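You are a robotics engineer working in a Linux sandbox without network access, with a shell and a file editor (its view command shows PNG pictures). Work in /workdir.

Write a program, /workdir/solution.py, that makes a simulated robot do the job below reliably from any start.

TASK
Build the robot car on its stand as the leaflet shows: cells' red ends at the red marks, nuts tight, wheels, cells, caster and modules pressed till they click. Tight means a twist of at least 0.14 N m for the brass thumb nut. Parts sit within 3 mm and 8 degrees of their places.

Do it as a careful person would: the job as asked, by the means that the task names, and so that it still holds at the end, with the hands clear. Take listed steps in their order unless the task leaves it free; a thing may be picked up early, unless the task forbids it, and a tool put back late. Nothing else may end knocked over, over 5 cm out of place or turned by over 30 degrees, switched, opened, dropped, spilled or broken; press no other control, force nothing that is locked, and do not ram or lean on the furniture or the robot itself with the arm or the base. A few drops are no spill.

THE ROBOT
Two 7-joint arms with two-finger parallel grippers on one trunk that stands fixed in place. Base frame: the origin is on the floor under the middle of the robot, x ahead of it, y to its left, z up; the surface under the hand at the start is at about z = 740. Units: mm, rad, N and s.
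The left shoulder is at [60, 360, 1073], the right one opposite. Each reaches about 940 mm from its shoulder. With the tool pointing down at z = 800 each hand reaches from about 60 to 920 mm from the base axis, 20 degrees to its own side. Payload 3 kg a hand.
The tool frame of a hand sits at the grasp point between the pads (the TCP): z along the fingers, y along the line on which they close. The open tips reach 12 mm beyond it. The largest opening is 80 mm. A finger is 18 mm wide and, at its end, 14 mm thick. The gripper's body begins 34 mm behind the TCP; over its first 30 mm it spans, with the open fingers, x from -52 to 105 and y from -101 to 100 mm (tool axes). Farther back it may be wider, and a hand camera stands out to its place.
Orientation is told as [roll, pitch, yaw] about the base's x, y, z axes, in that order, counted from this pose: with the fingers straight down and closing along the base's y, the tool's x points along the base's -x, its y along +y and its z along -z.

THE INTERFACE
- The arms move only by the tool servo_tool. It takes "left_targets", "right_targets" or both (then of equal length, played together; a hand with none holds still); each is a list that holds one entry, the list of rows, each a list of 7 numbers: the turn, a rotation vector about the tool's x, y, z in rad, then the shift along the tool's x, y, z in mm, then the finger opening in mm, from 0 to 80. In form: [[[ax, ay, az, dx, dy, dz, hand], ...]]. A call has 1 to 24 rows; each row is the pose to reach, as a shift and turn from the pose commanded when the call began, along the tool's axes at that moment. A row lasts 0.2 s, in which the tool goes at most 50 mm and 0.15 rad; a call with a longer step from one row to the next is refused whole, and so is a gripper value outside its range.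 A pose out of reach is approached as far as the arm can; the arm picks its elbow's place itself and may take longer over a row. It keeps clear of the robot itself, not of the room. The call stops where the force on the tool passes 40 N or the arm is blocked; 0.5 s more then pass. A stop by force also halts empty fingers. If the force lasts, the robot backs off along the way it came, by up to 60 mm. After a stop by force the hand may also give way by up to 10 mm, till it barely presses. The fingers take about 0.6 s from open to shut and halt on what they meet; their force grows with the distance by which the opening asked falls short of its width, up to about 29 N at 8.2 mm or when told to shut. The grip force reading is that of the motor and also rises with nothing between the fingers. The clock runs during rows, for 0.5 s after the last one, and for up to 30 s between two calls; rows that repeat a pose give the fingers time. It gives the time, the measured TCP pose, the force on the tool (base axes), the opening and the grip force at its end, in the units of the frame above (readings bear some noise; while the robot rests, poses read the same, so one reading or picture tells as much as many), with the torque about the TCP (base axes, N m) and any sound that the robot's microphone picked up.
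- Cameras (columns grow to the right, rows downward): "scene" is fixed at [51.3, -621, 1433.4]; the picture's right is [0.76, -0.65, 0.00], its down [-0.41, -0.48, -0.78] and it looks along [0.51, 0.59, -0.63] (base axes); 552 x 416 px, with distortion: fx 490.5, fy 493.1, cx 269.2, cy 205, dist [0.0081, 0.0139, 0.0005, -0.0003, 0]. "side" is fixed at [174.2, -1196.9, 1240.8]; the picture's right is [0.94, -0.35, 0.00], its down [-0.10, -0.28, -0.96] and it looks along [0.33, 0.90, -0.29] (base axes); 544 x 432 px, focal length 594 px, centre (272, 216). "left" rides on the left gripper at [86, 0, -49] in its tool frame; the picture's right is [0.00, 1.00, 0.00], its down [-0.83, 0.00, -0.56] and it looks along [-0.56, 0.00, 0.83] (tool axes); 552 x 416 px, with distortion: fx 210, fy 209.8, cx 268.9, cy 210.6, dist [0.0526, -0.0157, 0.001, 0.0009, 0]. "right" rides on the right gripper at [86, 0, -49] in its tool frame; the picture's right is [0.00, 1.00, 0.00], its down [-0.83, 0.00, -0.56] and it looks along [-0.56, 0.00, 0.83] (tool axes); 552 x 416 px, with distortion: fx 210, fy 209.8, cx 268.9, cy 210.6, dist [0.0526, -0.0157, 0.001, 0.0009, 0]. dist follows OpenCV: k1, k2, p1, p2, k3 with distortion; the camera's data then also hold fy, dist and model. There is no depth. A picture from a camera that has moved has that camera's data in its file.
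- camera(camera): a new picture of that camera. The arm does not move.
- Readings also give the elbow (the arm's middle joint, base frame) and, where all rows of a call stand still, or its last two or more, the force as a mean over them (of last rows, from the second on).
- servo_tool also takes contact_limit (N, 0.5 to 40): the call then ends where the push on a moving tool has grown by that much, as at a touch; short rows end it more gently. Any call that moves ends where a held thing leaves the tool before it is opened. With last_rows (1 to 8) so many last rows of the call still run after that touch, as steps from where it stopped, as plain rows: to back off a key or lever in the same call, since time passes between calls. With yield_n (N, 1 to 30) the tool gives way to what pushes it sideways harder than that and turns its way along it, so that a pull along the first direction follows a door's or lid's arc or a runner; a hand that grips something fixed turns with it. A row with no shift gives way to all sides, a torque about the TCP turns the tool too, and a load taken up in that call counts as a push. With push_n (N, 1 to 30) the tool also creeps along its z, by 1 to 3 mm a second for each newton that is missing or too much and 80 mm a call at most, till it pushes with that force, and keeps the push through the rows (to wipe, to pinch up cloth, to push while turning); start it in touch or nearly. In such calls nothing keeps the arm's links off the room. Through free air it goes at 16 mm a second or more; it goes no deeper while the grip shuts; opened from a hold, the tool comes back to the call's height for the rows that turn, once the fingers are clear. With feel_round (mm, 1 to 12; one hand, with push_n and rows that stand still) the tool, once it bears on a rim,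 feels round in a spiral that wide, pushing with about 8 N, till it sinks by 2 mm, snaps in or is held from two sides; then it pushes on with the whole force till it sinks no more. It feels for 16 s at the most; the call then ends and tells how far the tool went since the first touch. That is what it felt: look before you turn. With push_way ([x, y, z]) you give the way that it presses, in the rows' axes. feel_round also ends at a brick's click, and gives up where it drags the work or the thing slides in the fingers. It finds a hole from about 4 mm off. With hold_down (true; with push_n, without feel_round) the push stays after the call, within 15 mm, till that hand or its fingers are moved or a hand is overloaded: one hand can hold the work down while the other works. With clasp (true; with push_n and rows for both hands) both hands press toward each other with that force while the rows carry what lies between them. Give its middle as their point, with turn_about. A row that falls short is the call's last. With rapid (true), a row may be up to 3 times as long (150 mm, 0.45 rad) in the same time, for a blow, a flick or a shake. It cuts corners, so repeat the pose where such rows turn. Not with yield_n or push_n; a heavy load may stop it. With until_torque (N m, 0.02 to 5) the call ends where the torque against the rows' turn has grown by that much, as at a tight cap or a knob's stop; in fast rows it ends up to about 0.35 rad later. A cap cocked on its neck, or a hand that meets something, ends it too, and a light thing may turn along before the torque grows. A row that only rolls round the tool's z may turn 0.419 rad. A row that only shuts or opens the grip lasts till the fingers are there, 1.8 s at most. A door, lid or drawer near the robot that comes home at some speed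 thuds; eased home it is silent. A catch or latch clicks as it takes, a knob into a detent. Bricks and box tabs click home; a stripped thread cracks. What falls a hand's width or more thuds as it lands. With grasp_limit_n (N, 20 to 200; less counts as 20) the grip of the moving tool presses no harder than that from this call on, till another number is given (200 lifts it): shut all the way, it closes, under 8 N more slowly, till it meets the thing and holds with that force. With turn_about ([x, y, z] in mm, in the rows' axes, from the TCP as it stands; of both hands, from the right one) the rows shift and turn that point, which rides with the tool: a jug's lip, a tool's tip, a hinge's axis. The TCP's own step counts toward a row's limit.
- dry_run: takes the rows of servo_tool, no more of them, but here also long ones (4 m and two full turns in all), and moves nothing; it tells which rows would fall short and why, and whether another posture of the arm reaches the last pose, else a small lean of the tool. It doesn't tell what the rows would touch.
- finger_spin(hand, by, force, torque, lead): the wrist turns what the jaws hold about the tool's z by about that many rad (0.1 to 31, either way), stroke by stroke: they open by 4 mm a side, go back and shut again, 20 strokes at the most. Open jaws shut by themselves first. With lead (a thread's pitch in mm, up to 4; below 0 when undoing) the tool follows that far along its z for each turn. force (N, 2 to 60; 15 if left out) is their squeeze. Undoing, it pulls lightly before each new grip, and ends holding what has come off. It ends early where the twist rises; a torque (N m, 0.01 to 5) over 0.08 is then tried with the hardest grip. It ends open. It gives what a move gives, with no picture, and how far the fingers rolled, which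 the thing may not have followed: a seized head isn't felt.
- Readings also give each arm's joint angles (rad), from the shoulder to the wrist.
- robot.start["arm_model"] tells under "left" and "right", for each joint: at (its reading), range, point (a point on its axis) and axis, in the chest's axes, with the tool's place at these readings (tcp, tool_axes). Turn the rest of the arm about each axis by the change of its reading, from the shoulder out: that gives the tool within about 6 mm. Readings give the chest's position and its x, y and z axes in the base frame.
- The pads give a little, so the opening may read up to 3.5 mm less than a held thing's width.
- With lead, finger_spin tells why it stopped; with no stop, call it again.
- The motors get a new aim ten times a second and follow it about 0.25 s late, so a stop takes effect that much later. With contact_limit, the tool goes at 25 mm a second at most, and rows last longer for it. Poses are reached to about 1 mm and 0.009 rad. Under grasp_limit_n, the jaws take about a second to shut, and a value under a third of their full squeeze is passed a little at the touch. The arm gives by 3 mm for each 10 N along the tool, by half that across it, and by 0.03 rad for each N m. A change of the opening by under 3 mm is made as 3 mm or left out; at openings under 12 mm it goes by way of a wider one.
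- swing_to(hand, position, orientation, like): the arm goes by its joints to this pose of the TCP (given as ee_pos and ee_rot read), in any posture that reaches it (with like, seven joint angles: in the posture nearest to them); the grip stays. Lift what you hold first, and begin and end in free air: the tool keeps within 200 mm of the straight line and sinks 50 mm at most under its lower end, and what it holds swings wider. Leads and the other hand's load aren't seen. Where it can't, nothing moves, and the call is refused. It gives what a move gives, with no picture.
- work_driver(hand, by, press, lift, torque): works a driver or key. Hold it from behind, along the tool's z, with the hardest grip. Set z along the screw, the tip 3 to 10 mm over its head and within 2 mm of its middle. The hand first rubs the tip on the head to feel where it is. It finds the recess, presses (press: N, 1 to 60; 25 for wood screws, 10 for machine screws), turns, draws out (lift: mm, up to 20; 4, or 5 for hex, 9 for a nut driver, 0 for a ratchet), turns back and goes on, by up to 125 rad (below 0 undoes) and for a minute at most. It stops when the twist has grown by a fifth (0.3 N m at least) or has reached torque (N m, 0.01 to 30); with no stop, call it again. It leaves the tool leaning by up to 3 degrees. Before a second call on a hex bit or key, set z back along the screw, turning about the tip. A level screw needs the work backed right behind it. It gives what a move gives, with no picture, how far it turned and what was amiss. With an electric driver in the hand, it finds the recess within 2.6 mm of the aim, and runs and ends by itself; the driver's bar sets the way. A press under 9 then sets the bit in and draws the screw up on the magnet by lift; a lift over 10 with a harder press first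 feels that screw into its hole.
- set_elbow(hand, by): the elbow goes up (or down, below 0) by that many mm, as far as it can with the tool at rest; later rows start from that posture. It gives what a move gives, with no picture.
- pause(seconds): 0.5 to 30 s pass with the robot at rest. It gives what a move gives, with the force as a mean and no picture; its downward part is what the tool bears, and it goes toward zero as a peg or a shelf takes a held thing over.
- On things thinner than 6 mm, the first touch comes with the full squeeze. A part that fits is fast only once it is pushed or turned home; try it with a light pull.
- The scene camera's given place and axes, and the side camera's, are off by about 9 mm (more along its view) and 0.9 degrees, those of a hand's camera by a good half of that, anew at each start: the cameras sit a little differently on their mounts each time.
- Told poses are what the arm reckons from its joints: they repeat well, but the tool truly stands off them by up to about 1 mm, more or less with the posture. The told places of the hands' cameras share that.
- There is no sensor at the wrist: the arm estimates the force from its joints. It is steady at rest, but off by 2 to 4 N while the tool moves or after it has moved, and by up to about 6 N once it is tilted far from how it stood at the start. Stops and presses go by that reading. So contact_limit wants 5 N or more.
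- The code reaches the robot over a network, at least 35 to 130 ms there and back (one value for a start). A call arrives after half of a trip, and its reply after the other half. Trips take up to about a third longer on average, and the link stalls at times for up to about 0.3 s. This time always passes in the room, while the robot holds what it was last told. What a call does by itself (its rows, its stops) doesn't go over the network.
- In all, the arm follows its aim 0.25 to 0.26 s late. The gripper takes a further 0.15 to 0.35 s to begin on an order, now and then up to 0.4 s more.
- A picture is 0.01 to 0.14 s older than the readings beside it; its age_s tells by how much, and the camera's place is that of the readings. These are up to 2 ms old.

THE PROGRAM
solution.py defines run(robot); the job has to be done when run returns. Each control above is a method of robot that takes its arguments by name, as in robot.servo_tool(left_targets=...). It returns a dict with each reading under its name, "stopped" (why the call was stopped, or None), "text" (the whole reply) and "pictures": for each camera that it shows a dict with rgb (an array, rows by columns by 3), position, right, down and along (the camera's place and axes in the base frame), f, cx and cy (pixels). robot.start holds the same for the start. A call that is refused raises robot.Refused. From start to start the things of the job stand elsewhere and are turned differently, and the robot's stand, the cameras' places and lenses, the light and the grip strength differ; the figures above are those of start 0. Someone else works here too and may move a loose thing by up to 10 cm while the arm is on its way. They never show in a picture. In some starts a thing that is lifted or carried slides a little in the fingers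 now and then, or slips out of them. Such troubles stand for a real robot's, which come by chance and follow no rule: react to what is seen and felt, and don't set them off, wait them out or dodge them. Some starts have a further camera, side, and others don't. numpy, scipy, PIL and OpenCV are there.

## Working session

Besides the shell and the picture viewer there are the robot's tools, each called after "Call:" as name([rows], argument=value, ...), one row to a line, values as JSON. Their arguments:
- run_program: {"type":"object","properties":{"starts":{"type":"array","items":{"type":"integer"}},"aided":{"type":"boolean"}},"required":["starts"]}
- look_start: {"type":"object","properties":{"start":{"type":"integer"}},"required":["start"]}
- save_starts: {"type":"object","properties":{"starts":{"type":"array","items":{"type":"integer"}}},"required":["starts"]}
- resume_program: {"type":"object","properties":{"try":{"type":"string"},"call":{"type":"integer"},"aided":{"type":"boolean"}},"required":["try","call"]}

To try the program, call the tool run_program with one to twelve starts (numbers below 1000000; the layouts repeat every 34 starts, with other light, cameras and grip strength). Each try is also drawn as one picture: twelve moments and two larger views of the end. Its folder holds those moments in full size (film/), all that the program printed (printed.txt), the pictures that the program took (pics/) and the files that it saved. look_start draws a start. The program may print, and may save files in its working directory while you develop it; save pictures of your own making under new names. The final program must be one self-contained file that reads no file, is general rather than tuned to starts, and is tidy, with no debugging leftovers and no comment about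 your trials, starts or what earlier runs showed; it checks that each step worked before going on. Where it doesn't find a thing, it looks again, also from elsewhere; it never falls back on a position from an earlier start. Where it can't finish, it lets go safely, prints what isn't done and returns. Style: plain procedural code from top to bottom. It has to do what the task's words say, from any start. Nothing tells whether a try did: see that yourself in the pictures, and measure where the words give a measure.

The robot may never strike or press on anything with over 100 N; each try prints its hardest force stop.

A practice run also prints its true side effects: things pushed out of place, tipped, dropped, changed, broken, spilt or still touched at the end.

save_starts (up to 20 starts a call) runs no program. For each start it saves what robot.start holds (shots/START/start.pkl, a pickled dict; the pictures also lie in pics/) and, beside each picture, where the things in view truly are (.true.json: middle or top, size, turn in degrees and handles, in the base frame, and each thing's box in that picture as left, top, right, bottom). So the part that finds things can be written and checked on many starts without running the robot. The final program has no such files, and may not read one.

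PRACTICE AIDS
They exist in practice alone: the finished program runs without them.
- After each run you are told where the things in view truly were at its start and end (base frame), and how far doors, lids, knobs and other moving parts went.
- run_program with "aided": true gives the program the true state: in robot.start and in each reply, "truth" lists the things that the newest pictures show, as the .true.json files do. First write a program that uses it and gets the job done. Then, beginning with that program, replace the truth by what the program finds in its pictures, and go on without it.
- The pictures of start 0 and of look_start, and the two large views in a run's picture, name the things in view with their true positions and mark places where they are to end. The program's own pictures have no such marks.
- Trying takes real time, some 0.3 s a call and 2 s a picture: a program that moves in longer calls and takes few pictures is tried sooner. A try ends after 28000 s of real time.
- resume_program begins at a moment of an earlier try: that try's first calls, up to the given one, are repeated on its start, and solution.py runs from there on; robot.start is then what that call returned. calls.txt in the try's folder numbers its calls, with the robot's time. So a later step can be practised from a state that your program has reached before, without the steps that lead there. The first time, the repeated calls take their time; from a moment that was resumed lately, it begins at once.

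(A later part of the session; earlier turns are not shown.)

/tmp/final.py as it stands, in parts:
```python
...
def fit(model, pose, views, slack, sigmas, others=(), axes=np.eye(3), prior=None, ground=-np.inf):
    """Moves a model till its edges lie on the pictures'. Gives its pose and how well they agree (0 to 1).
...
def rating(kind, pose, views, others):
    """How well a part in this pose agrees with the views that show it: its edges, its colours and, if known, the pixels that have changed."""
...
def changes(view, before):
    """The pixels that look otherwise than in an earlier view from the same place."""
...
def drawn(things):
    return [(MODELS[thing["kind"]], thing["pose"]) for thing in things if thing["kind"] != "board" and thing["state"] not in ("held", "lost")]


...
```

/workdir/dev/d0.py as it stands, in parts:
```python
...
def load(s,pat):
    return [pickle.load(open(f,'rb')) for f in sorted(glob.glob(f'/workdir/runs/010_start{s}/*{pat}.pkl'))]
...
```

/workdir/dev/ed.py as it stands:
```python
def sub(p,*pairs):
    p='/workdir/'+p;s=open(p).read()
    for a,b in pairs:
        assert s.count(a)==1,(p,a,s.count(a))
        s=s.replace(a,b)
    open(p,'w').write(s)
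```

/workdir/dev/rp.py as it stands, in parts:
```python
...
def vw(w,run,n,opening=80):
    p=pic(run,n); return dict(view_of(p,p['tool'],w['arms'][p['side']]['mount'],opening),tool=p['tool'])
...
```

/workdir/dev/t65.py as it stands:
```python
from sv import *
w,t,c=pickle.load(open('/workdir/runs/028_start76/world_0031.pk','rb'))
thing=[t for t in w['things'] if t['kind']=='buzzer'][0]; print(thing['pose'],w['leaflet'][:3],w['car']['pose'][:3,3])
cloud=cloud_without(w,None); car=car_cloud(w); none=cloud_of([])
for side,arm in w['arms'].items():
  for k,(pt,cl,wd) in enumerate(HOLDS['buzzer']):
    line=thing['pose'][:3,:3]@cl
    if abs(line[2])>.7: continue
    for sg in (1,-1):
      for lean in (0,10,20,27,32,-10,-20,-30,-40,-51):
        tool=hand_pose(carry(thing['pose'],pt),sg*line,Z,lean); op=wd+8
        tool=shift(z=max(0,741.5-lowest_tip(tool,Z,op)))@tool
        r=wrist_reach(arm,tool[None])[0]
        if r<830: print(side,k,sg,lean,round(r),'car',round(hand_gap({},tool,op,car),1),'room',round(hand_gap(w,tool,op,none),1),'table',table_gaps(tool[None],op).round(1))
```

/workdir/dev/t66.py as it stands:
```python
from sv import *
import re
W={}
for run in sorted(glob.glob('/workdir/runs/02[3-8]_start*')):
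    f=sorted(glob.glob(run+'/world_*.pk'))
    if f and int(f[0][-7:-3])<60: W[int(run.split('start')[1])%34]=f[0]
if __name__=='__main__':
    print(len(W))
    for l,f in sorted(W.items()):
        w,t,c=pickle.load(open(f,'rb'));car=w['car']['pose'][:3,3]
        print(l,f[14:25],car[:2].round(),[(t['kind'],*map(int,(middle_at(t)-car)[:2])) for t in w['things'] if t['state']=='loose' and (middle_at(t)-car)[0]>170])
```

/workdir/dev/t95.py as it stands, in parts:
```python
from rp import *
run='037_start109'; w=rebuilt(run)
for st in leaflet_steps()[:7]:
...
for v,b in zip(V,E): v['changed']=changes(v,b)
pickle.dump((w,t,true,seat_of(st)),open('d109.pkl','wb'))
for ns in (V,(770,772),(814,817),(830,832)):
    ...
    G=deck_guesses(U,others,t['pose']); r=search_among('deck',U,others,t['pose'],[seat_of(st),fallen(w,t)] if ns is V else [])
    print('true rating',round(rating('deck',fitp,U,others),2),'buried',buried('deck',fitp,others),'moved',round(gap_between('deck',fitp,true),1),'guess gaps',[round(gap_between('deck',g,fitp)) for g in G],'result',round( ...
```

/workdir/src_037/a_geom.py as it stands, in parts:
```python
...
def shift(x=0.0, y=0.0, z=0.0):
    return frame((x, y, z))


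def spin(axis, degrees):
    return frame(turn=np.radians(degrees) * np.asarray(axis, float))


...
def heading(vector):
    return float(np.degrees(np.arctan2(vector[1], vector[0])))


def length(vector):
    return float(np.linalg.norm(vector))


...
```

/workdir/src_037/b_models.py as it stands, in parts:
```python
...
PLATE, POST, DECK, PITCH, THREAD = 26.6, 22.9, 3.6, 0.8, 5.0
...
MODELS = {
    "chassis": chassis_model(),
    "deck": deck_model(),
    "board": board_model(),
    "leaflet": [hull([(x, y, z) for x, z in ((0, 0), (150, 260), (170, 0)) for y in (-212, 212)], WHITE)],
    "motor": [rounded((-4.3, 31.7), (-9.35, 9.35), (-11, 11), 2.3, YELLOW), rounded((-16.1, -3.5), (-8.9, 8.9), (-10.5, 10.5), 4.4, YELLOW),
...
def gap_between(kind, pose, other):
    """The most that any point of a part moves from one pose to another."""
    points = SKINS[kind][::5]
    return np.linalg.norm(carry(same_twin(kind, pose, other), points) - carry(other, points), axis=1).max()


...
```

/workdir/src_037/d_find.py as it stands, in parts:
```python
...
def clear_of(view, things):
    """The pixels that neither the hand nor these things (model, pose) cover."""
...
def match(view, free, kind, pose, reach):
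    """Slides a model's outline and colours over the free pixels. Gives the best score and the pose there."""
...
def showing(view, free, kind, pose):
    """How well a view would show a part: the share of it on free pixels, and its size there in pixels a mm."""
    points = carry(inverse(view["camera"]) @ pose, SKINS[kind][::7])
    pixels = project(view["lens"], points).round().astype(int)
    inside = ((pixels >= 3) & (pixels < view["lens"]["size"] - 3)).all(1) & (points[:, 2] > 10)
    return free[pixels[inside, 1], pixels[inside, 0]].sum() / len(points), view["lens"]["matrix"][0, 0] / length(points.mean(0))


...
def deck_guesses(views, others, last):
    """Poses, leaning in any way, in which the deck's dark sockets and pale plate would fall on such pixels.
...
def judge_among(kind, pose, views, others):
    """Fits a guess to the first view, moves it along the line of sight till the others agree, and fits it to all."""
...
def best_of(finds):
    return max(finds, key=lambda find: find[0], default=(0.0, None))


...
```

```bash
cd /workdir; sed -n 130,428p src/d_find.py
```

```text
    pixel = project(lens, carry(in_camera, middle_of(model)))[0] + spot + wide[:2] - window[:2]
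    return score, frame(on_plane(view, pixel, middle[2]) - middle) @ pose


def resting(kind, rest, place, yaw, floor):
    """The pose of a part that rests on a floor with its middle over a place."""
    pose = spin(Z, yaw) @ rest
    middle = carry(pose, middle_of(MODELS[kind]))
    return shift(place[0] - middle[0], place[1] - middle[1], floor - carry(pose, SKINS[kind])[:, 2].min()) @ pose


def radius_of(kind):
    return np.linalg.norm(SKINS[kind] - middle_of(MODELS[kind]), axis=1).max()


def spots_of(views, frees, feature, kind, allowed):
    """Places on the table where the views agree on a patch of some feature, of a kind's size. The clearest come first."""
    size = np.sqrt(np.prod(np.sort(np.ptp(SKINS[kind], axis=0))[1:]))
    maps, places = [], []
    for view, free in zip(views, frees):
        height = view["camera"][2, 3] - TABLE
        sigma = 0.125 * size * view["lens"]["matrix"][0, 0] / height
        small = cv2.resize((feature(view) * free).astype(np.float32), None, fx=0.5, fy=0.5, interpolation=cv2.INTER_AREA)
        maps.append(blur(small, sigma) - blur(small, 2 * sigma))
        peaks = np.argwhere((maps[-1] == cv2.dilate(maps[-1], np.ones((2 * int(sigma) + 3,) * 2, np.uint8))) & (maps[-1] > 0.03))
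        spots = [on_plane(view, 2.0 * peak[::-1] + 0.5, TABLE + 0.1 * size + 8) for peak in peaks]
        places += [spot for spot in spots if length(spot - view["camera"][:3, 3]) < 2.4 * height and allowed(spot)]
    support, weights = np.zeros(len(places)), np.full(len(places), 1e-9)
    for view, free, strength in zip(views, frees, maps if places else ()):
        points = carry(inverse(view["camera"]), places)
        pixels = project(view["lens"], points).astype(int)
        columns, rows = np.clip(pixels, 0, view["lens"]["size"] - 2).T
        weight = (pixels == np.c_[columns, rows]).all(1) * free[rows, columns] / (points ** 2).sum(1) ** 1.5
        support, weights = support + weight * strength[rows // 2, columns // 2], weights + weight
    return [places[k] for k in np.argsort(-support / weights)]


def places_of(views, frees, kind, allowed):
    """Where a part may lie: first where its own colour shows, then where there are any sharp edges."""
    places, apart = [], 0.5 * radius_of(kind) + 4
    for feature in (lambda view: likeness(view, KINDS[kind][0]), lambda view: np.linalg.norm(grain_in(view), axis=2)):
        most = len(places) + 7
        for place in spots_of(views, frees, feature, kind, allowed):
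            if len(places) < most and all(length(place - other) > apart for other in places):
                places.append(place)
                yield place


def guesses_at(view, free, kind, place, floor, expected):
    """The ways in which a part may lie near a place, the likeliest first: (score, oddness, pose)."""
    radius = radius_of(kind)
    reach = int((0.35 * radius + 7) * view["lens"]["matrix"][0, 0] / length(view["camera"][:3, 3] - place)) + 4
    guesses = []
    for rest, period, oddness in KINDS[kind][1]:
        oddness *= expected is None or tilt_between(kind, rest, expected) > 20
        for yaw in np.linspace(0, period, int(np.ceil(period / min(20, 400 / radius))), endpoint=False):
            score, pose = match(view, free, kind, resting(kind, rest, place, yaw, floor), reach)
            guesses.append((score - oddness, oddness, pose))
    return sorted(guesses, key=lambda guess: -guess[0])


def showing(view, free, kind, pose):
    """How well a view would show a part: the share of it on free pixels, and its size there in pixels a mm."""
    points = carry(inverse(view["camera"]) @ pose, SKINS[kind][::7])
    pixels = project(view["lens"], points).round().astype(int)
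    inside = ((pixels >= 3) & (pixels < view["lens"]["size"] - 3)).all(1) & (points[:, 2] > 10)
    return free[pixels[inside, 1], pixels[inside, 0]].sum() / len(points), view["lens"]["matrix"][0, 0] / length(points.mean(0))


def judge(kind, pose, views, frees):
    """Fits a guess to the first view and tries it on the others. Gives how well it agrees with them, and its pose."""
    lean = 8 if kind in ASKEW else 2
    pose, agreement = fit(MODELS[kind], pose, views[:1], (20, 20, 0.5, lean, lean, 30), (2.5, 2, 1.5, 1.2, 1))
    fits = [(pose, agreement)] + [fit(MODELS[kind], pose, [view], (3, 3, 3, 2, 2, 2), (2, 1.5, 1)) for view in views[1:]]
    return np.mean([agreement + match(view, free, kind, seen, 1)[0] for (seen, agreement), view, free in zip(fits, views, frees)]) / 2, pose


def best_views(kind, pose, views, frees):
    """Up to three views that show a part well, the best one first, and their free pixels."""
    shown = [showing(view, free, kind, pose) for view, free in zip(views, frees)]
    order = sorted(range(len(views)), key=lambda k: -shown[k][0] ** 2 * shown[k][1])
    chosen = [k for k in order[:3] if k == order[0] or shown[k][0] > 0.6 and shown[k][1] > 0.6 * shown[order[0]][1]]
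    return [views[k] for k in chosen], [frees[k] for k in chosen]


def search(kind, views, frees, allowed, floor_under, expected=None):
    """Looks for a thing of a kind, first as it is expected, then at all allowed places.

    Gives how well the best find agrees with the views, and its pose.
    """
    best, places = (0.0, None, []), places_of(views, frees, kind, allowed)
    if expected is not None:
        chosen, free = best_views(kind, expected, views, frees)
        quality, pose = judge(kind, match(chosen[0], free[0], kind, expected, 12)[1], chosen, free)
        best, places = (quality + 0.02, pose, chosen), itertools.chain([carry(expected, middle_of(MODELS[kind]))], places)
    for place in () if kind in UNMISTAKABLE and best[0] > 0.6 else places:
        floor = floor_under(kind, place)
        chosen, free = best_views(kind, resting(kind, KINDS[kind][1][0][0], place, 0, floor), views, frees)
        guesses, tried = guesses_at(chosen[0], free[0], kind, place, floor, expected), []
        for score, oddness, pose in guesses:
            promising = score > max(0.35, 0.8 * guesses[0][0], 0.6 * best[0]) and len(tried) < 4
            if promising and all(angle_between(kind, pose, other) > 35 for other in tried):
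                tried.append(pose)
                quality, pose = judge(kind, pose, chosen, free)
                best = max(best, (quality - oddness, pose, chosen), key=lambda find: find[0])
        if best[0] > 0.8:
            break
    quality, pose, chosen = best
    if len(chosen) > 1:
        pose = fit(MODELS[kind], pose, chosen, (8, 8, 3, 6, 6, 10) if kind in ASKEW else (8, 8, 1, 2, 2, 10), (2.5, 2, 1.5, 1.2, 1))[0]
    return quality, pose


def outline_in(view, model, pose, others, margin):
    """A window round a model, the pixels there that it would fill if it were alone, and those of them that nothing hides."""
    items = items_in(view, model, pose, others)
    window = window_of(view["lens"], carry(items[0][1], corners_of(items[0][0])), margin)
    alone, among = (draw(view["lens"], some, window, 1) for some in (items[:1], items))
    return window, alone["label"][0] > 0, (among["owners"][among["label"][0]] == 0) & crop(view["open"], window)


def in_sight(view, kind, pose, others):
    _, whole, shown = outline_in(view, MODELS[kind], pose, others, 1)
    return shown.sum() / (1 + whole.sum())


def rating(kind, pose, views, others):
    """How well a part in this pose agrees with the views that show it: its edges, its colours and any pixels that have changed."""
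    total = weight = 0.0
    for view in views:
        window, whole, shown = outline_in(view, MODELS[kind], pose, others, 20)
        share = ramp(shown.sum() / (1 + whole.sum()), 0.25, 0.8)
        agreement = fit(MODELS[kind], pose, [view], (1, 1, 1, 1, 1, 1), (1,), others)[1]
        score = (agreement + match(view, clear_of(view, []), kind, pose, 1)[0]) / 2
        if "changed" in view:
            changed = crop(view["changed"], window)
            score *= 0.5 + 0.7 * (shown & changed).sum() / (1 + (shown | changed).sum())
        total, weight = total + share * score, weight + share
    return total / max(1, weight)


def bulb_shown(view, pose, others):
    """How well a view bears out a lamp's bulb in this pose, from -1 to 1. It tells most where the bulb would cover the body."""
    body, bulb = MODELS["lamp"][:1], MODELS["lamp"][1:]
    window, whole, shown = outline_in(view, bulb, pose, [(body, pose), *others], 1)
    covering = draw(view["lens"], [(body, inverse(view["camera"]) @ pose)], window, 1)["label"][0] > 0
    signs = np.where(covering, 1 - 2 * crop(likeness(view, ORANGE), window), crop(likeness(view, CREAM), window))
    return (signs * shown).sum() / (1 + whole.sum())


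def changes(view, before):
    """The pixels that look otherwise than in an earlier view from the same place."""
    now, then = (blur(np.log(picture["rgb"] + 20), 1) for picture in (view, before))
    then += np.median(now - then, (0, 1))
    kernel = np.ones((5, 5), np.uint8)
    apart = np.maximum(now - cv2.dilate(then, kernel), cv2.erode(then, kernel) - now).max(2)
    return cv2.morphologyEx((apart > 0.15).astype(np.uint8), cv2.MORPH_OPEN, kernel[:3, :3]) > 0


@functools.cache
def attitudes(kind):
    """Ways for a part to lie or lean. A small one may have any side up."""
    radius, found = radius_of(kind), []
    sides = [LEVEL] if len(KINDS[kind][1]) == 1 else [LEVEL, OVER, ALONG_X, ALONG_Y, spin(X, 90), spin(Y, -90)]
    for tilt, axis, side in itertools.product((0, 22, -22, 45, -45), (X, Y), sides):
        if all(tilt_between(kind, spin(axis, tilt) @ side, other) > 8 for other in found):
            found.append(spin(axis, tilt) @ side)
    return [spin(Z, yaw) @ pose for pose in found for yaw in np.arange(0, 360, min(20, 600 / radius))]


def scene_in(view, things):
    """How near the known things (model, pose) are at each pixel, 0 where there is none, and their colour there."""
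    lens = view["lens"]
    scene = draw(lens, [(model, inverse(view["camera"]) @ pose) for model, pose in things], np.r_[0, 0, lens["size"]], 1)
    return scene["near"][0], scene["colours"][scene["label"][0]]


def unexplained(view, colour, colours):
    """How much each pixel looks like a colour that the known things don't have there."""
    own = (colours == np.float32(colour)).all(2).astype(np.uint8)
    return likeness(view, colour) * (cv2.dilate(own, np.ones((7, 7), np.uint8)) == 0)


def strays(view, kind, others):
    """Patches on or beside known things that have changed, or else have a part's colour where they should not: (strength, place)."""
    lens, (near, colours) = view["lens"], scene_in(view, others)
    odd = view["changed"] if "changed" in view else unexplained(view, KINDS[kind][0], colours)
    sigma = 0.3 * np.sort(np.ptp(SKINS[kind], axis=0))[1] * lens["matrix"][0, 0] / (view["camera"][2, 3] - TABLE - 20)
    patches = blur((odd * clear_of(view, [])).astype(np.float32), sigma)
    peaks = (patches == cv2.dilate(patches, np.ones((4 * int(sigma) + 3,) * 2, np.uint8))) & (patches > 0.12)
    for row, column in np.argwhere(peaks & (cv2.dilate(near, np.ones((61, 61), np.uint8)) > 0)):
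        height = carry(view["camera"], lens["rays"][:, 0, row, column] / near[row, column])[2] if near[row, column] else TABLE
        yield patches[row, column], on_plane(view, (column, row), height + 10)


def deck_guesses(views, others, last):
    """Poses, leaning in any way, in which the deck's dark sockets and pale plate would fall on such pixels.

    A swarm of poses round the last one is thinned out and bred anew, on ever sharper pictures.
    """
    points, random = SKINS["deck"], np.random.default_rng(0)
    rims = points[points[:, 2] > 8.9]
    plate = points[(np.abs(points[:, 2] - DECK) < 0.1) & (cKDTree(rims).query(points)[0] > 9)]
    marks = [rims[::len(rims) // 40], plate[::len(plate) // 50]]
    maps = [(unexplained(view, BLACK, scene_in(view, others)[1]) * clear_of(view, []),
             likeness(view, GREY) * (1 - likeness(view, BLACK))) for view in views]
    middle, spread = carry(last, points.mean(0)), np.array([110, 110, 35, 60, 28, 70])
    swarm = (*middle[:2], TABLE + 40, 0, 0, heading(last[:2, 0])) + spread * random.uniform(-1, 1, (15000, 6))
    for sigma in (6, 5, 4, 3, 2, 1.5):
        turns, scores = Rotation.from_euler("xyz", swarm[:, 3:], degrees=True).as_matrix(), 0
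        for k, spots in enumerate(marks):
            places = ((spots - points.mean(0)) @ turns.transpose(0, 2, 1) + swarm[:, None, :3]).reshape(-1, 3)
            for view, strengths in zip(views, maps):
                pixels = project(view["lens"], carry(inverse(view["camera"]), places)).astype(int)
                columns, rows = np.clip(pixels, -1, view["lens"]["size"]).T + 1
                shown = np.pad(blur(strengths[k].astype(np.float32), sigma), 1, constant_values=0.6 * k)[rows, columns]
                scores = scores + shown.reshape(len(swarm), -1).mean(1)
        order = np.argsort(-scores)
        order = order[np.sort(np.unique((swarm[order] / (spread * sigma / 25)).round(), axis=0, return_index=True)[1])[:100]]
        poses = [frame(swarm[k, :3], turns[k]) @ frame(-points.mean(0)) for k in order]
        swarm = np.repeat(swarm[order], 100, 0) + sigma * random.normal(0, (0.8, 0.8, 1, 1.2, 0.7, 0.6), (10000, 6))
    return [pose for k, pose in enumerate(poses) if all(gap_between("deck", pose, better) > 12 for better in poses[:k])][:3]


def buried(kind, pose, others):
    """The share of a part that would stick in other things or in the table."""
    points = carry(pose, SKINS[kind][::4])
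    depths = [depth_in(body, carry(inverse(place), points)) for model, place in others for body in model]
    return np.mean(np.min(depths + [points[:, 2] - TABLE], 0) < -2)


def judge_among(kind, pose, views, others):
    """Fits a guess to the first view, moves it along the line of sight till the others agree, and fits it to all."""
    pose = fit(MODELS[kind], pose, views[:1], (20, 20, 2, 20, 20, 30), (2.5, 2, 1.5, 1.2), others)[0]
    ray = carry(pose, middle_of(MODELS[kind])) - views[0]["camera"][:3, 3]
    poses = [frame(ray * along / length(ray)) @ pose for along in (0, *range(-24, 25, 4))]
    pose = max(poses, key=lambda pose: sum(match(view, clear_of(view, []), kind, pose, 1)[0] for view in views[1:]))
    pose = fit(MODELS[kind], pose, views, (6, 6, 6, 15, 15, 15), (2.5, 2, 1.5, 1.2, 1, 1), others)[0]
    return rating(kind, pose, views, others) - 2 * buried(kind, pose, others), pose


def best_of(finds):
    return max(finds, key=lambda find: find[0], default=(0.0, None))


def judge_near(kind, poses, views, others):
    """The best that becomes of some likely poses of a part among other things."""
    finds = []
    for pose in poses:
        close = fit(MODELS[kind], pose, views, (2, 2, 3, 3, 3, 3), (2, 1.5, 1.2, 1, 1), others)[0]
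        finds.append((0.03 + rating(kind, close, views, others), close))
        ranked = sorted(views, key=lambda view: -in_sight(view, kind, pose, others))
        finds.append(judge_among(kind, match(ranked[0], clear_of(ranked[0], []), kind, pose, 12)[1], ranked, others))
    return best_of(finds)


def search_among(kind, views, others, last, likely):
    """Looks for a part that lies on or against other things, round where it was last: first in some likely poses, then in any."""
    best, places, middle = judge_near(kind, likely, views, others), [], middle_of(MODELS[kind])
    if kind == "deck":
        return best_of([best] + [judge_among(kind, pose, views, others) for pose in deck_guesses(views, others, last)])
    patches = [(strength, place, view) for view in views for strength, place in strays(view, kind, others)
               if length(place[:2] - last[:2, 3]) < 220]
    for _, place, view in sorted(patches, key=lambda patch: -patch[0]):
        if best[0] > 0.85 or len(places) == 3 or any(length(place - other) < 0.6 * radius_of(kind) for other in places):
            continue
        places.append(place)
        reach = int((0.5 * radius_of(kind) + 5) * view["lens"]["matrix"][0, 0] / length(view["camera"][:3, 3] - place))
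        free, tried = clear_of(view, []) & (blur(view.get("changed", view["open"]).astype(np.float32), 3) > 0.1), []
        guesses = [match(view, free, kind, frame(place - carry(pose, middle)) @ pose, reach) for pose in attitudes(kind)]
        for score, pose in sorted(guesses, key=lambda guess: -guess[0])[:80]:
            if score > max(0.35, 0.6 * best[0]) and len(tried) < 8 and all(angle_between(kind, pose, other) > 30 for other in tried):
                tried.append(pose)
                best = best_of([best, judge_among(kind, pose, [view] + [other for other in views if other is not view], others)])
    return best


def line_strength(views, frees, pose, start, end):
    """How clearly the views show an edge along a line."""
    total = 0.0
    for view, free in zip(views, frees):
        pixels = project(view["lens"], carry(inverse(view["camera"]) @ pose, np.linspace(start, end, 80)))
        way = np.gradient(pixels[:, 0] + 1j * pixels[:, 1])
        columns, rows = np.clip(pixels.round().astype(int), 0, view["lens"]["size"] - 1).T
        grain = grain_in(view)[rows, columns] @ [1, 1j]
        total -= np.mean((grain * np.exp(-2j * np.angle(way))).real * free[rows, columns] * (np.abs(pixels[:, 0] - columns) < 1))
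    return total


def find_leaflet(views, frees, car):
    """The leaflet leans behind the car: finds the line of its foot, then its two sides."""
    feet = np.array([[shift(car[0, 3] + x, car[1, 3], TABLE) @ spin(Z, yaw) for x in range(110, 200, 2)] for yaw in range(-6, 7)])
    strengths = np.array([[line_strength(views, frees, foot, (0, -200, 0), (0, 200, 0)) for foot in row] for row in feet])
    best = strengths.max(1).argmax()
    first = np.argmax(strengths[best] > 0.7 * strengths.max())
    foot = feet[best, first + strengths[best, first:first + 3].argmax()]
    edges = [((0, -212, 0), (0, 212, 0), 4), ((0, 212, 0), (60, 212, 104), 1), ((0, -212, 0), (60, -212, 104), 1)]
    return max((foot @ shift(y=y) for y in range(-150, 151, 2)),
               key=lambda pose: sum(weight * line_strength(views, frees, pose, start, end) for start, end, weight in edges))
```

```bash
cd /workdir; cat src/h_track.py; cat dev/rp.py
```

```text
# ---------------------------------------------------------------- keeping track of the things

COUNTS = {kind: 2 if kind in ("motor", "wheel", "cell", "lamp", "nut") else 1 for kind in KINDS}
STATIONS = [("right", 450, -130, 960, 0, 0), ("right", 450, -420, 960, 0, 0), ("right", 740, -420, 960, 0, 0),
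            ("right", 700, -130, 980, 0, 10), ("right", 580, 0, 980, 0, 10),
            ("left", 450, 280, 960, 0, 0), ("left", 700, 260, 980, 0, 10), ("left", 640, 250, 960, 70, 10), ("left", 500, 250, 960, 90, 10)]


def middle_at(thing):
    return carry(thing["pose"], middle_of(MODELS[thing["kind"]]))


def drawn(things):
    return [(MODELS[thing["kind"]], thing["pose"]) for thing in things
            if thing["kind"] != "board" and thing["state"] not in ("held", "lost")]


def neighbours(world, thing):
    """The other things that may hide a thing or touch its outline."""
    return drawn([other for other in world["things"] if other is not thing and length(middle_at(other) - middle_at(thing)) < 250])


def on_table(world, place):
    if "car" not in world:
        return 450 < place[0] < 900 and abs(place[1]) < 300
    x, y, _ = carry(inverse(world["car"]["pose"]), place)
    in_room = room_gaps(world, np.r_[place[:2], TABLE + 10][None])[0] > -5 and place[0] > 250 and y > -600
    return in_room and (abs(y) > 53 or abs(x + 24) > 88)


def nearest_rest(kind, pose):
    return min((rest for rest, _, _ in KINDS[kind][1]), key=lambda rest: tilt_between(kind, rest, pose))


def may_lean(thing):
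    """Whether a part's tilt has to be measured, because its way of resting does not tell it."""
    return thing["kind"] in ASKEW or tilt_between(thing["kind"], nearest_rest(thing["kind"], thing["pose"]), thing["pose"]) > 2


def settled(world, kind, pose):
    """A found pose, set to the way of resting that it is close to."""
    rest, middle = nearest_rest(kind, pose), carry(pose, middle_of(MODELS[kind]))
    floor = floor_at(world, kind, middle)
    if kind == "chassis":
        return frame(pose[:3, 3]) @ spin(Z, heading(pose[:2, 0]))
    tilt, lowest = tilt_between(kind, rest, pose), carry(pose, SKINS[kind])[:, 2].min()
    sunk = lowest < TABLE - 2 and tilt < 20 and kind not in ASKEW
    if not sunk and (tilt > max(7, 170 / radius_of(kind)) or abs(lowest - floor) > 3):
        return pose
    up = rest[2, :3]
    if kind in ROUND:
        axis, across = ROUND[kind], np.cross(pose[2, :3], ROUND[kind])
        up = (up @ axis) * axis + length(np.cross(up, axis)) * np.cross(axis, across) / length(across)
    pose = frame(turn=np.cross(pose[:3, :3] @ up, Z)) @ pose
    return resting(kind, pose, middle, 0, floor)


def find(world, kind, views, allowed, thing=None):
    """Looks for a part outside what the other known things cover. Gives how clearly the views show one, and its pose."""
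    frees = [clear_of(view, drawn([other for other in world["things"] if other is not thing])) for view in views]
    quality, pose = search(kind, views, frees, allowed, functools.partial(floor_at, world), thing and thing["pose"])
    log("find", kind, quality)
    return quality, None if pose is None else settled(world, kind, pose)


def enter(world, kind, pose, state):
    """Adds a thing to what is known."""
    world["things"].append({"kind": kind, "pose": pose, "state": state, "sure": True, "spots": [], "tries": 0, "vain hunts": 0,
                            "setbacks": 0, "clicks": np.inf, "tight": False})
    return world["things"][-1]


def note_board(world, deck):
    """The wooden board lies under the deck where that is first found."""
    if "board" not in world:
        world["board"] = enter(world, "board", deck, "fixed")


def take_stock(world, views):
    """Finds the chassis, the leaflet and then the parts, as far as the views show them."""
    for kind, count in COUNTS.items():
        for _ in range(count):
            quality, pose = find(world, kind, views, functools.partial(on_table, world))
            if kind == "chassis":
                if quality < 0.55:
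                    return
                world["car"], world["seated"] = enter(world, kind, pose, "fitted"), [pose]
                world["leaflet"] = find_leaflet(views, [clear_of(view, drawn(world["things"])) for view in views], pose)
            elif quality < 0.55:
                enter(world, kind, world["car"]["pose"] @ shift(-20, 300 if kind in ("deck", "cell", "caster") else -300), "lost")
            else:
                enter(world, kind, pose, "loose")
                if kind == "deck":
                    note_board(world, pose)


def survey(world, higher):
    """Looks the table over with both hands' cameras, and learns from the same pictures how these sit on the hands."""
    shots = {side: [] for side in world["arms"]}
    for side, x, y, z, yaw, pitch in STATIONS:
        arm = world["arms"][side]
        tool = shift(x, y, z + higher) @ spin(Z, yaw) @ spin(Y, pitch) @ frame(turn=DOWN)
        swing(world, arm, postures(world, arm, tool[None], cloud_of([]), 0)[1][0])
        shots[side].append((picture_from(world, arm), arm["tool"]))
    views = []
    for side, arm in world["arms"].items():
        arm["mount"] = mount_from([picture for picture, _ in shots[side]], arm["opening"])[0]
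        views += [view_of(picture, tool, arm["mount"], arm["opening"]) for picture, tool in shots[side]]
    take_stock(world, views)


def spot_again(world, thing, views, radius):
    """Looks for a loose part within a radius of where it was. It counts as lost if it isn't there."""
    kind, last, middle = thing["kind"], thing["pose"], middle_at(thing)
    finds = [] if on_car(world, thing) else [find(world, kind, views, lambda place: length((place - middle)[:2]) < radius, thing)]
    if best_of(finds)[0] < 0.6:
        finds.append(judge_near(kind, [last], views, neighbours(world, thing)))
        log("near", finds[-1][0])
    quality, pose = best_of(finds)
    if quality < 0.5:
        thing.update(state="lost", sure=False)
        return False
    if kind == "lamp":
        pose = min((pose @ turn for turn in LAMP_TURNS), key=lambda pose: angle_between(kind, pose, last))
    thing.update(pose=pose, state="loose", sure=thing["sure"] and gap_between(kind, pose, last) < 10)
    return True


def make_sure(world, thing):
    """Looks closely at a part if there is doubt how it lies. Only its bulb tells a lamp's ends and sides apart, so that has to show."""
    kind, views = thing["kind"], []
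    for _ in range(0 if thing["sure"] and kind != "lamp" else 3):
        axes = thing["pose"][:3, :3] * (kind == "lamp")
        views = look_at(world, middle_at(thing), 110 + radius_of(kind),
                        lambda way: 15 * abs(way @ axes[:, 2]) + 4 * max(0, -way @ axes[:, 0]) + 5 * way[2]
                        + 5 * sum(ramp(way @ view["camera"][:3, 2], 0.8, 1) for view in views)) + views
        if not views:
            break
        if not spot_again(world, thing, views[:2], 40):
            raise Surprise("it is not where it was")
        if kind != "lamp":
            break
        pose = refine(world, thing, views, (2, 2, 0.6, 1, 1, 4))[0]
        bulbs = np.array([np.mean([bulb_shown(view, pose @ turn, neighbours(world, thing)) for view in views]) for turn in LAMP_TURNS])
        thing["pose"] = pose @ LAMP_TURNS[bulbs.argmax()]
        log("closely", bulbs * 10)
        show(views, thing, [])
        if bulbs.max() > 0.1 + 1.5 * max(0, np.sort(bulbs)[-2]):
            break
    thing["sure"] = True


def fallen(world, thing):
    """The pose of a part that has dropped straight down from where it was last."""
    others = neighbours(world, thing)
    drops = (shift(z=-drop) @ thing["pose"] for drop in range(0, 400, 3))
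    return shift(z=4) @ next(pose for pose in drops if buried(thing["kind"], pose, others) > 0)


def look_for_change(world, thing):
    """Looks at the car again from where its seat was measured, for a part that has fallen onto it."""
    arm, joints, earlier, seat = thing["seen before"]
    set_fingers(world, arm, 80)
    swing(world, arm, joints)
    views = []
    for before in earlier:
        if has_room(world, arm, before["tool"], 80, cloud_without(world, None)):
            settle(world, arm, before["tool"])
            views.append(look(world, arm))
            views[-1]["changed"] = changes(views[-1], before)
    found = search_among(thing["kind"], views, drawn(world["things"]), thing["pose"], [seat, fallen(world, thing)])
    log("change", found[0], found[1])
    show(views + earlier, {"kind": thing["kind"], "pose": found[1]}, [])
    return found


def hunt(world, thing):
    """Goes over the car and the table from close by, outward from where a part was last seen, till it shows."""
    kind, last, car = thing["kind"], middle_at(thing), world["car"]["pose"][:3, 3]
    best = look_for_change(world, thing) if "seen before" in thing and length((last - car)[:2]) < 220 else (0.0, None)
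    table = [car + (x, y, -PLATE) for x in (-250, -70, 110) for y in range(-480, 481, 192)]
    stations = [(place, -Z) for place in [np.r_[last[:2], TABLE]] + sorted(table, key=lambda place: length(place - last))]
    stations[7:7] = [(car + (-24, 0, 0) - 50 * way, way) for way in (X, Y, -Y, -X)]
    for k, (place, way) in enumerate(stations):
        if best[0] > 0.68:
            break
        views = look_at(world, place, 200, lambda direction: 12 * (1 - direction @ way))
        if views:
            best = best_of([best, find(world, kind, views, functools.partial(on_table, world), thing)])
            if best[0] < 0.68 and (way[2] == 0 or k < 3) and length((last - car)[:2]) < 300:
                quality, pose = search_among(kind, views, drawn(world["things"]), thing["pose"], [])
                log("among", quality)
                best = best_of([best, (quality - 0.12, pose)])
            show(views, {"kind": kind, "pose": shift(*place) if best[1] is None else best[1]}, [])
    thing["vain hunts"] = (thing["vain hunts"] + 1) * (best[0] <= 0.68)
    if best[0] < 0.5 or thing["vain hunts"] > 2:
        raise Failure(f"the {kind} can't be found")
    thing.update(pose=settled(world, kind, best[1]), state="loose", sure=False)
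    if kind == "deck":
        note_board(world, thing["pose"])


def refine(world, thing, views, slack, sigmas=(1.5, 1.2, 1, 1)):
    """A thing's pose, fitted closely to the views, and how well it agrees with them."""
    ground = carry(thing["pose"], SKINS[thing["kind"]])[:, 2].min()
    return fit(MODELS[thing["kind"]], thing["pose"], views, slack, sigmas, neighbours(world, thing), ground=ground)


def is_gone(world, thing, view):
    """Whether a view shows that a thing is not where it is thought to be."""
    kind, pose, others = thing["kind"], thing["pose"], neighbours(world, thing)
    log("there", rating(kind, pose, [view], others), in_sight(view, kind, pose, others))
    return in_sight(view, kind, pose, others) > 0.7 and rating(kind, pose, [view], others) < 0.23


def move_car(world, change):
    for thing in world["things"]:
        if thing["state"] == "fitted":
            thing["pose"] = change @ thing["pose"]


def locate_host(world, host, views):
    """Measures where the car, which has some play on its stand, and the part that takes the next one are, as the working hand sees them."""
    base = world["done"].get("deck", world["car"])
    level = frame((*base["pose"][:2, 3], TABLE + PLATE + POST * (base["kind"] == "deck"))) @ spin(Z, heading(base["pose"][:2, 0]))
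    model, others = MODELS[base["kind"]], neighbours(world, base)
    pose, agreement = fit(model, base["pose"], views, (3, 3, 0.5, 0.06, 0.06, 1.5), (2, 1.5, 1.2, 1, 1), others, prior=level, ground=TABLE)
    leaning, better = fit(model, pose, views, (4, 4, 3, 3, 3, 3), (2.5, 2, 1.5, 1.2, 1, 1), others, ground=TABLE)
    if length(leaning[:2, 2]) > 0.025 and leaning[2, 3] > level[2, 3] + 0.7 and better > agreement + 0.03:
        log("ASKEW", better, np.degrees(leaning[:2, 2]))
        pose = leaning
    log("base", agreement, inverse(base["pose"]) @ pose, pose[:3, 3])
    move_car(world, pose @ inverse(base["pose"]))
    world["seated"] += [world["car"]["pose"]] * (pose is not leaning)
    if host is not base:
        host["pose"] = refine(world, host, views, (0.3, 0.3, 0.3, 0.4, 0.4, 0.4))[0]


def in_hand(arm, view, pose, slack=(2, 0.7, 2, 0.7, 6, 0.7), sigmas=(2.5, 2, 1.5, 1.2, 1, 1)):
    """The held part fitted to a view: its pose in the hand and how well it agrees."""
    kind = arm["load"]["kind"]
    seen, agreement = fit(MODELS[kind], pose, [dict(view, camera=arm["mount"], hand=view["hand"][:1])], slack, sigmas)
    return same_twin(kind, seen, pose), agreement


def locate_load(arm, view):
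    """Measures how the held part sits in the hand.

    One camera tells distance poorly, but with the same error each time, so slides are told against a picture taken at the grip.
    Edges behind the part can look like a slide, so that has to fit clearly better than none.
    """
    load = arm["load"]
    seen, agreement = in_hand(arm, view, load["in hand"] @ inverse(load["gripped"]) @ load["first seen"])
    if agreement < load["first agreement"] - 0.1:
        slides = [shift(x, 0, z) @ spin(Y, turn) for x, z, turn in itertools.product((0, 3, -3), (0, 3, 6), (0, 10, -10))]
        seen, agreement = max((in_hand(arm, view, slide @ load["first seen"]) for slide in slides), key=lambda found: found[1])
    unmoved = in_hand(arm, view, load["first seen"], (0.3, 0.3, 0.3, 0.3, 0.7, 0.3), (1.2, 1, 1))
    if unmoved[1] > agreement - 0.06:
        seen, agreement = unmoved
    if agreement > load["first agreement"] + 0.2:
        load["first seen"] = load["gripped"]
    then, now = (project(view["lens"], carry(inverse(arm["mount"]) @ pose, SKINS[load["kind"]][::5]))
                 for pose in (load["first seen"], seen))
    pixels = np.linalg.norm(now - then, axis=1).mean()
    start = seen @ inverse(load["first seen"]) @ load["gripped"] if pixels > 2 else load["gripped"]
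    load["in hand"] = in_hand(arm, view, start, (0.15, 0.7, 0.5, 0.7, 1.5, 0.7), (1.2, 1, 1))[0]
    log("load", agreement, "px", pixels, rel(load["kind"], seen, load["first seen"]), "tight", rel(load["kind"], load["in hand"], load["gripped"]))
from t90 import *
import os
def pic(run,n):
    f=glob.glob(f'/workdir/runs/{run}/pics/{n:03d}_[lr]*.png')[0]; j=json.load(open(f[:-4]+'.json'))
    j={k:(np.array(v) if isinstance(v,list) else v) for k,v in j.items()}
    j['rgb']=cv2.imread(f)[...,::-1].copy(); j['side']=f.split('_')[-1][:-4]
    j['tool']=frame(j['position'],np.c_[j['right'],j['down'],j['along']])@inverse(DESIGN_MOUNT)
    j['tool']=frame(j['tool'][:3,3],Rotation.from_matrix(j['tool'][:3,:3]).as_matrix())
    return j
def nums(run): return sorted({int(os.path.basename(f).split('_')[0]) for f in glob.glob(f'/workdir/runs/{run}/pics/*_[lr]*.png')})
def rebuilt(run):
    f=f'/workdir/dev/rb_{run}.pkl'
    if os.path.exists(f): return pickle.load(open(f,'rb'))
    start=pickle.load(open('/workdir/shots/0/start.pkl','rb'))
    base=world_at('030_start90','caster')
    w={'arms':base['arms'],'things':[],'done':{},'shunned':[],'clicks':0,'nudges':0}
    P=[pic(run,n) for n in nums(run)[1:10]]; views=[]
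    for side,arm in w['arms'].items():
        ps=[p for p in P if p['side']==side]; arm['mount']=mount_from(ps,80)[0]; arm['joints']=arm['parked']; arm['load']=None
        views+=[view_of(p,p['tool'],arm['mount'],80) for p in ps]
    take_stock(w,views); w['done']['chassis']=w['car']
    pickle.dump(w,open(f,'wb')); return w
def vw(w,run,n,opening=80):
    p=pic(run,n); return dict(view_of(p,p['tool'],w['arms'][p['side']]['mount'],opening),tool=p['tool'])
if __name__=='__main__':
    for r in sys.argv[1:]:
        w=rebuilt(r); print(r,[(t['kind'],t['state'][0],middle_at(t).round().tolist()) for t in w['things'] if t['kind'] in('chassis','caster','cell','deck','board')])
```

```bash
cd /workdir; export OMP_NUM_THREADS=1 OPENBLAS_NUM_THREADS=1; sed -n 100,131p src/d_find.py; cd dev; python - <<'E'
from ed import sub
sub('src/d_find.py',
('''def buried(kind, pose, others):''','''def level_deck_guesses(views, others, last):
    """Poses in which the deck would lie level on top of the car, off its place."""
    guesses, car = [], next(pose for model, pose in others if model is MODELS["chassis"])
    view = max(views, key=lambda view: showing(view, clear_of(view, []), "deck", shift(z=POST) @ car)[0])
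    reach = int(25 * view["lens"]["matrix"][0, 0] / length(view["camera"][:3, 3] - car[:3, 3] - POST * Z))
    for x, y, yaw in itertools.product((-40, 0, 40), (-40, 0, 40), range(-24, 25, 8)):
        pose = shift(last[0, 3] + x, last[1, 3] + y, car[2, 3] + POST + 10) @ spin(Z, heading(last[:2, 0]) + yaw)
        guesses.append(match(view, clear_of(view, []), "deck", pose, reach))
    poses = [pose for _, pose in sorted(guesses, key=lambda guess: -guess[0])]
    return [pose for k, pose in enumerate(poses[:12]) if all(gap_between("deck", pose, better) > 12 for better in poses[:k])][:3]


def buried(kind, pose, others):'''),
('''        return best_of([best] + [judge_among(kind, pose, views, others) for pose in deck_guesses(views, others, last)])
''','''        guesses = deck_guesses(views, others, last) + level_deck_guesses(views, others, last)
        return best_of([best] + [judge_among(kind, pose, views, others) for pose in guesses])
'''))
E
cat t90.py | head -20; grep -n "^POST\|^PLATE\|^DECK\|POST," ../src/*.py | head
```

```text
            view[key] = window, taken.size and cv2.dilate(taken.astype(np.uint8), np.ones((5, 5), np.uint8)) == 0
        crop(free, view[key][0])[:] &= view[key][1] != 0
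    return free


def match(view, free, kind, pose, reach):
    """Slides a model's outline and colours over the free pixels. Gives the best score and the pose there."""
    lens, model = view["lens"], MODELS[kind]
    in_camera = inverse(view["camera"]) @ pose
    window = window_of(lens, carry(in_camera, corners_of(model)), 4)
    if min(window[2:] - window[:2]) < 10:
        return 0.0, pose
    drawing = draw(lens, [(model, in_camera)], window, 1)
    label = drawing["label"][0]
    body = (label > 0).astype(np.float32)
    shades = drawing["colours"] * np.random.default_rng(0).uniform(0.85, 1.15, (len(drawing["colours"]), 1))
    grain = grain_of(np.dstack([np.log(shades[label]), body]).astype(np.float32), 0.15)
    ring = cv2.dilate(body, np.ones((9, 9), np.uint8)) - cv2.dilate(body, np.ones((3, 3), np.uint8))
    wide = np.clip(window + [-reach, -reach, reach, reach], 0, np.tile(lens["size"], 2))
    mask = crop(free, wide).astype(np.float32)
    scores = cv2.matchTemplate(crop(grain_in(view), wide) * mask[..., None], grain, cv2.TM_CCORR)
    scores /= np.linalg.norm(grain, axis=2).sum() + 10
    for colour in {part["colour"] for part in model}:
        area = (drawing["colours"] == np.float32(colour)).all(1)[label].astype(np.float32)
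        weights = area * (0.35 / (body.sum() + 10) + 0.06 / (area.sum() + 20))
        if colour == KINDS[kind][0]:
            weights -= 0.35 * ring / (ring.sum() + 10)
        scores += cv2.matchTemplate(crop(likeness(view, colour), wide) * mask, weights, cv2.TM_CCORR)
    _, score, _, spot = cv2.minMaxLoc(scores)
    middle = carry(pose, middle_of(model))
    pixel = project(lens, carry(in_camera, middle_of(model)))[0] + spot + wide[:2] - window[:2]
    return score, frame(on_plane(view, pixel, middle[2]) - middle) @ pose
from t67 import *
import itertools
def world_at(run,name):
    for l in open(f'/workdir/runs/{run}/log.txt'):
        if f'=== {name} t' in l: return pickle.load(open(f'/workdir/runs/{run}/world_{int(l.split()[0]):04d}.pk','rb'))[0]
def case(seed):
    r=np.random.default_rng(seed)
    steps=leaflet_steps(); st=steps[r.integers(len(steps))]
    runs=[x.split('/')[-1] for x in sorted(glob.glob('/workdir/runs/030_start*'))]
    while True:
        w=world_at(runs[r.integers(len(runs))],st['name'])
        if w: break
    st=dict(st,host=w['done'][st['host']]); t=next_part(w,st); kind=st['kind']
    if kind=='deck' or t is None: return None
    car=w['car']['pose']; tree=cKDTree(car_cloud(w)); others=cKDTree(cloud_without(w,t))
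    bodies=[placed(x['pose'],b) for x in w['things'] if x['state']=='fitted' for b in MODELS[x['kind']]]
    for _ in range(2000):
        rest=KINDS[kind][1][r.integers(len(KINDS[kind][1]))][0]
        p=car[:2,3]+r.uniform((-170,-120),(120,120))
        if length(p-seat_of(st)[:2,3])>130: continue
../src/b_models.py:12:PLATE, POST, DECK, PITCH, THREAD = 26.6, 22.9, 3.6, 0.8, 5.0
```

```bash
cd /workdir/dev; export OMP_NUM_THREADS=1 OPENBLAS_NUM_THREADS=1; head -12 t67.py; cat > t96.py <<'E'
from rp import *
import time
run='037_start109'
w,t,true,seat=pickle.load(open('d109.pkl','rb')); others=drawn(w['things'])
print('seat',seat[:3,3].round(),'true',true[:3,3].round(), 'car',w['car']['pose'][:3,3].round())
E=[vw(w,run,738),vw(w,run,740)]
V=[vw(w,run,764),vw(w,run,767)]
for v,b in zip(V,E): v['changed']=changes(v,b)
for ns in (V,(770,772),(814,817),(830,832)):
    U=ns if ns is V else [vw(w,run,n) for n in ns]
    fitp=fit(MODELS['deck'],true,U,(4,4,4,4,4,4),(3,2,1.5,1),others)[0]
    t0=time.time(); G=level_deck_guesses(U,others,t['pose']); t1=time.time()
    R=[judge_among('deck',g,U,others) for g in G]
    print('true rating',round(rating('deck',fitp,U,others),2),'buried',buried('deck',fitp,others),'gaps',[round(gap_between('deck',g,fitp)) for g in G],[(round(r[0],2),round(gap_between('deck',r[1],fitp))) for r in R],round(t1-t0,1),round(time.time()-t1,1),flush=True)
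E
(cd ..; cat mk.sh; cat dev/final.py | head -30)
```

```text
from t66 import *
def lean_of(T): return np.degrees(np.arccos(np.clip(-T[2, 2], -1, 1))) * np.sign(-T[2, 0])
def desc(p):
    if not p: return 'NONE'
    T=p['pose']@p['grip']
    return f"{'fit' if 'seat' in p else 'set'} {p['arm']['side'][0]} cost {p['cost']:.0f} lean {lean_of(T):.0f} cam {heading(T[:2,0]):.0f} w {p['width']} {'ASKEW'*p['askew']}"
if __name__=='__main__':
  for l,f in sorted(W.items()):
    w,t,c=pickle.load(open(f,'rb'));car=w['car']['pose'][:3,3]
    for t in w['things']:
        if t['state']=='loose' and (middle_at(t)-car)[0]>215:
            t0=time.time();p=plan_fetch(w,t);print(l,t['kind'],(middle_at(t)-car)[:2].round(),desc(p),round(time.time()-t0,1),end=' ')
#!/bin/bash
cd /workdir; cat src/*.py dev/dbg.py > solution.py; [ -n "$1" ] && echo "$1" > dev/config.json; python -m py_compile solution.py && cat dev/config.json
import ast,glob,re,sys
s=''.join(open(f).read() for f in sorted(glob.glob('/workdir/src/*.py')))
drop=set()
for n in ast.walk(ast.parse(s)):
    if isinstance(n,ast.Expr) and isinstance(n.value,ast.Call) and getattr(n.value.func,'id','') in('log','show','show_load','log_plan'):
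        drop|=set(range(n.lineno,n.end_lineno+1))
s=''.join(l for k,l in enumerate(s.splitlines(True),1) if k not in drop and '# DEV' not in l)
L=s.splitlines(True)
for n in ast.walk(ast.parse(s)):
    if isinstance(n,ast.ExceptHandler) and n.name and not any(isinstance(m,ast.Name) and m.id==n.name for m in ast.walk(n)):
        L[n.lineno-1]=L[n.lineno-1].replace(' as '+n.name,'')
s=''.join(L)
for f in ast.walk(ast.parse(s)):
    if isinstance(f,ast.FunctionDef):
        st={m.id for m in ast.walk(f) if isinstance(m,ast.Name) and isinstance(m.ctx,ast.Store)}|{a.arg for a in f.args.args}
        ld={m.id for m in ast.walk(f) if isinstance(m,ast.Name) and isinstance(m.ctx,ast.Load)}
        if st-ld-{'_'}: print('unused in',f.name,st-ld-{'_'})
out=sys.argv[1] if len(sys.argv)>1 else '/workdir/solution.py'
open(out,'w').write(s);print(len(s.splitlines()),'lines; longest',max(map(len,s.splitlines())))
```

```bash
cd /workdir/dev; export OMP_NUM_THREADS=1 OPENBLAS_NUM_THREADS=1; grep -n "import\|exec" t66.py t65.py 2>/dev/null | head; timeout 200 python t96.py
```

```text
t66.py:1:from sv import *
t66.py:2:import re
t65.py:1:from sv import *
seat [673.  31. 789.] true [679.  59. 806.] car [673.  31. 766.]
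true rating 0.96 buried 0.0022058823529411764 gaps [14, 22, 14] [(np.float64(0.95), 0), (np.float64(0.35), 22), (np.float64(0.55), 12)] 1.8 5.1
true rating 0.87 buried 0.0 gaps [13, 12, 33] [(np.float64(0.87), 0), (np.float64(0.87), 0), (np.float64(0.16), 29)] 1.7 5.0
true rating 0.91 buried 0.0 gaps [32, 41, 46] [(np.float64(0.91), 0), (np.float64(0.91), 0), (np.float64(0.53), 28)] 0.6 2.3
true rating 0.97 buried 0.0 gaps [24, 29, 53] [(np.float64(0.97), 0), (np.float64(0.97), 0), (np.float64(0.42), 36)] 0.6 3.0
```

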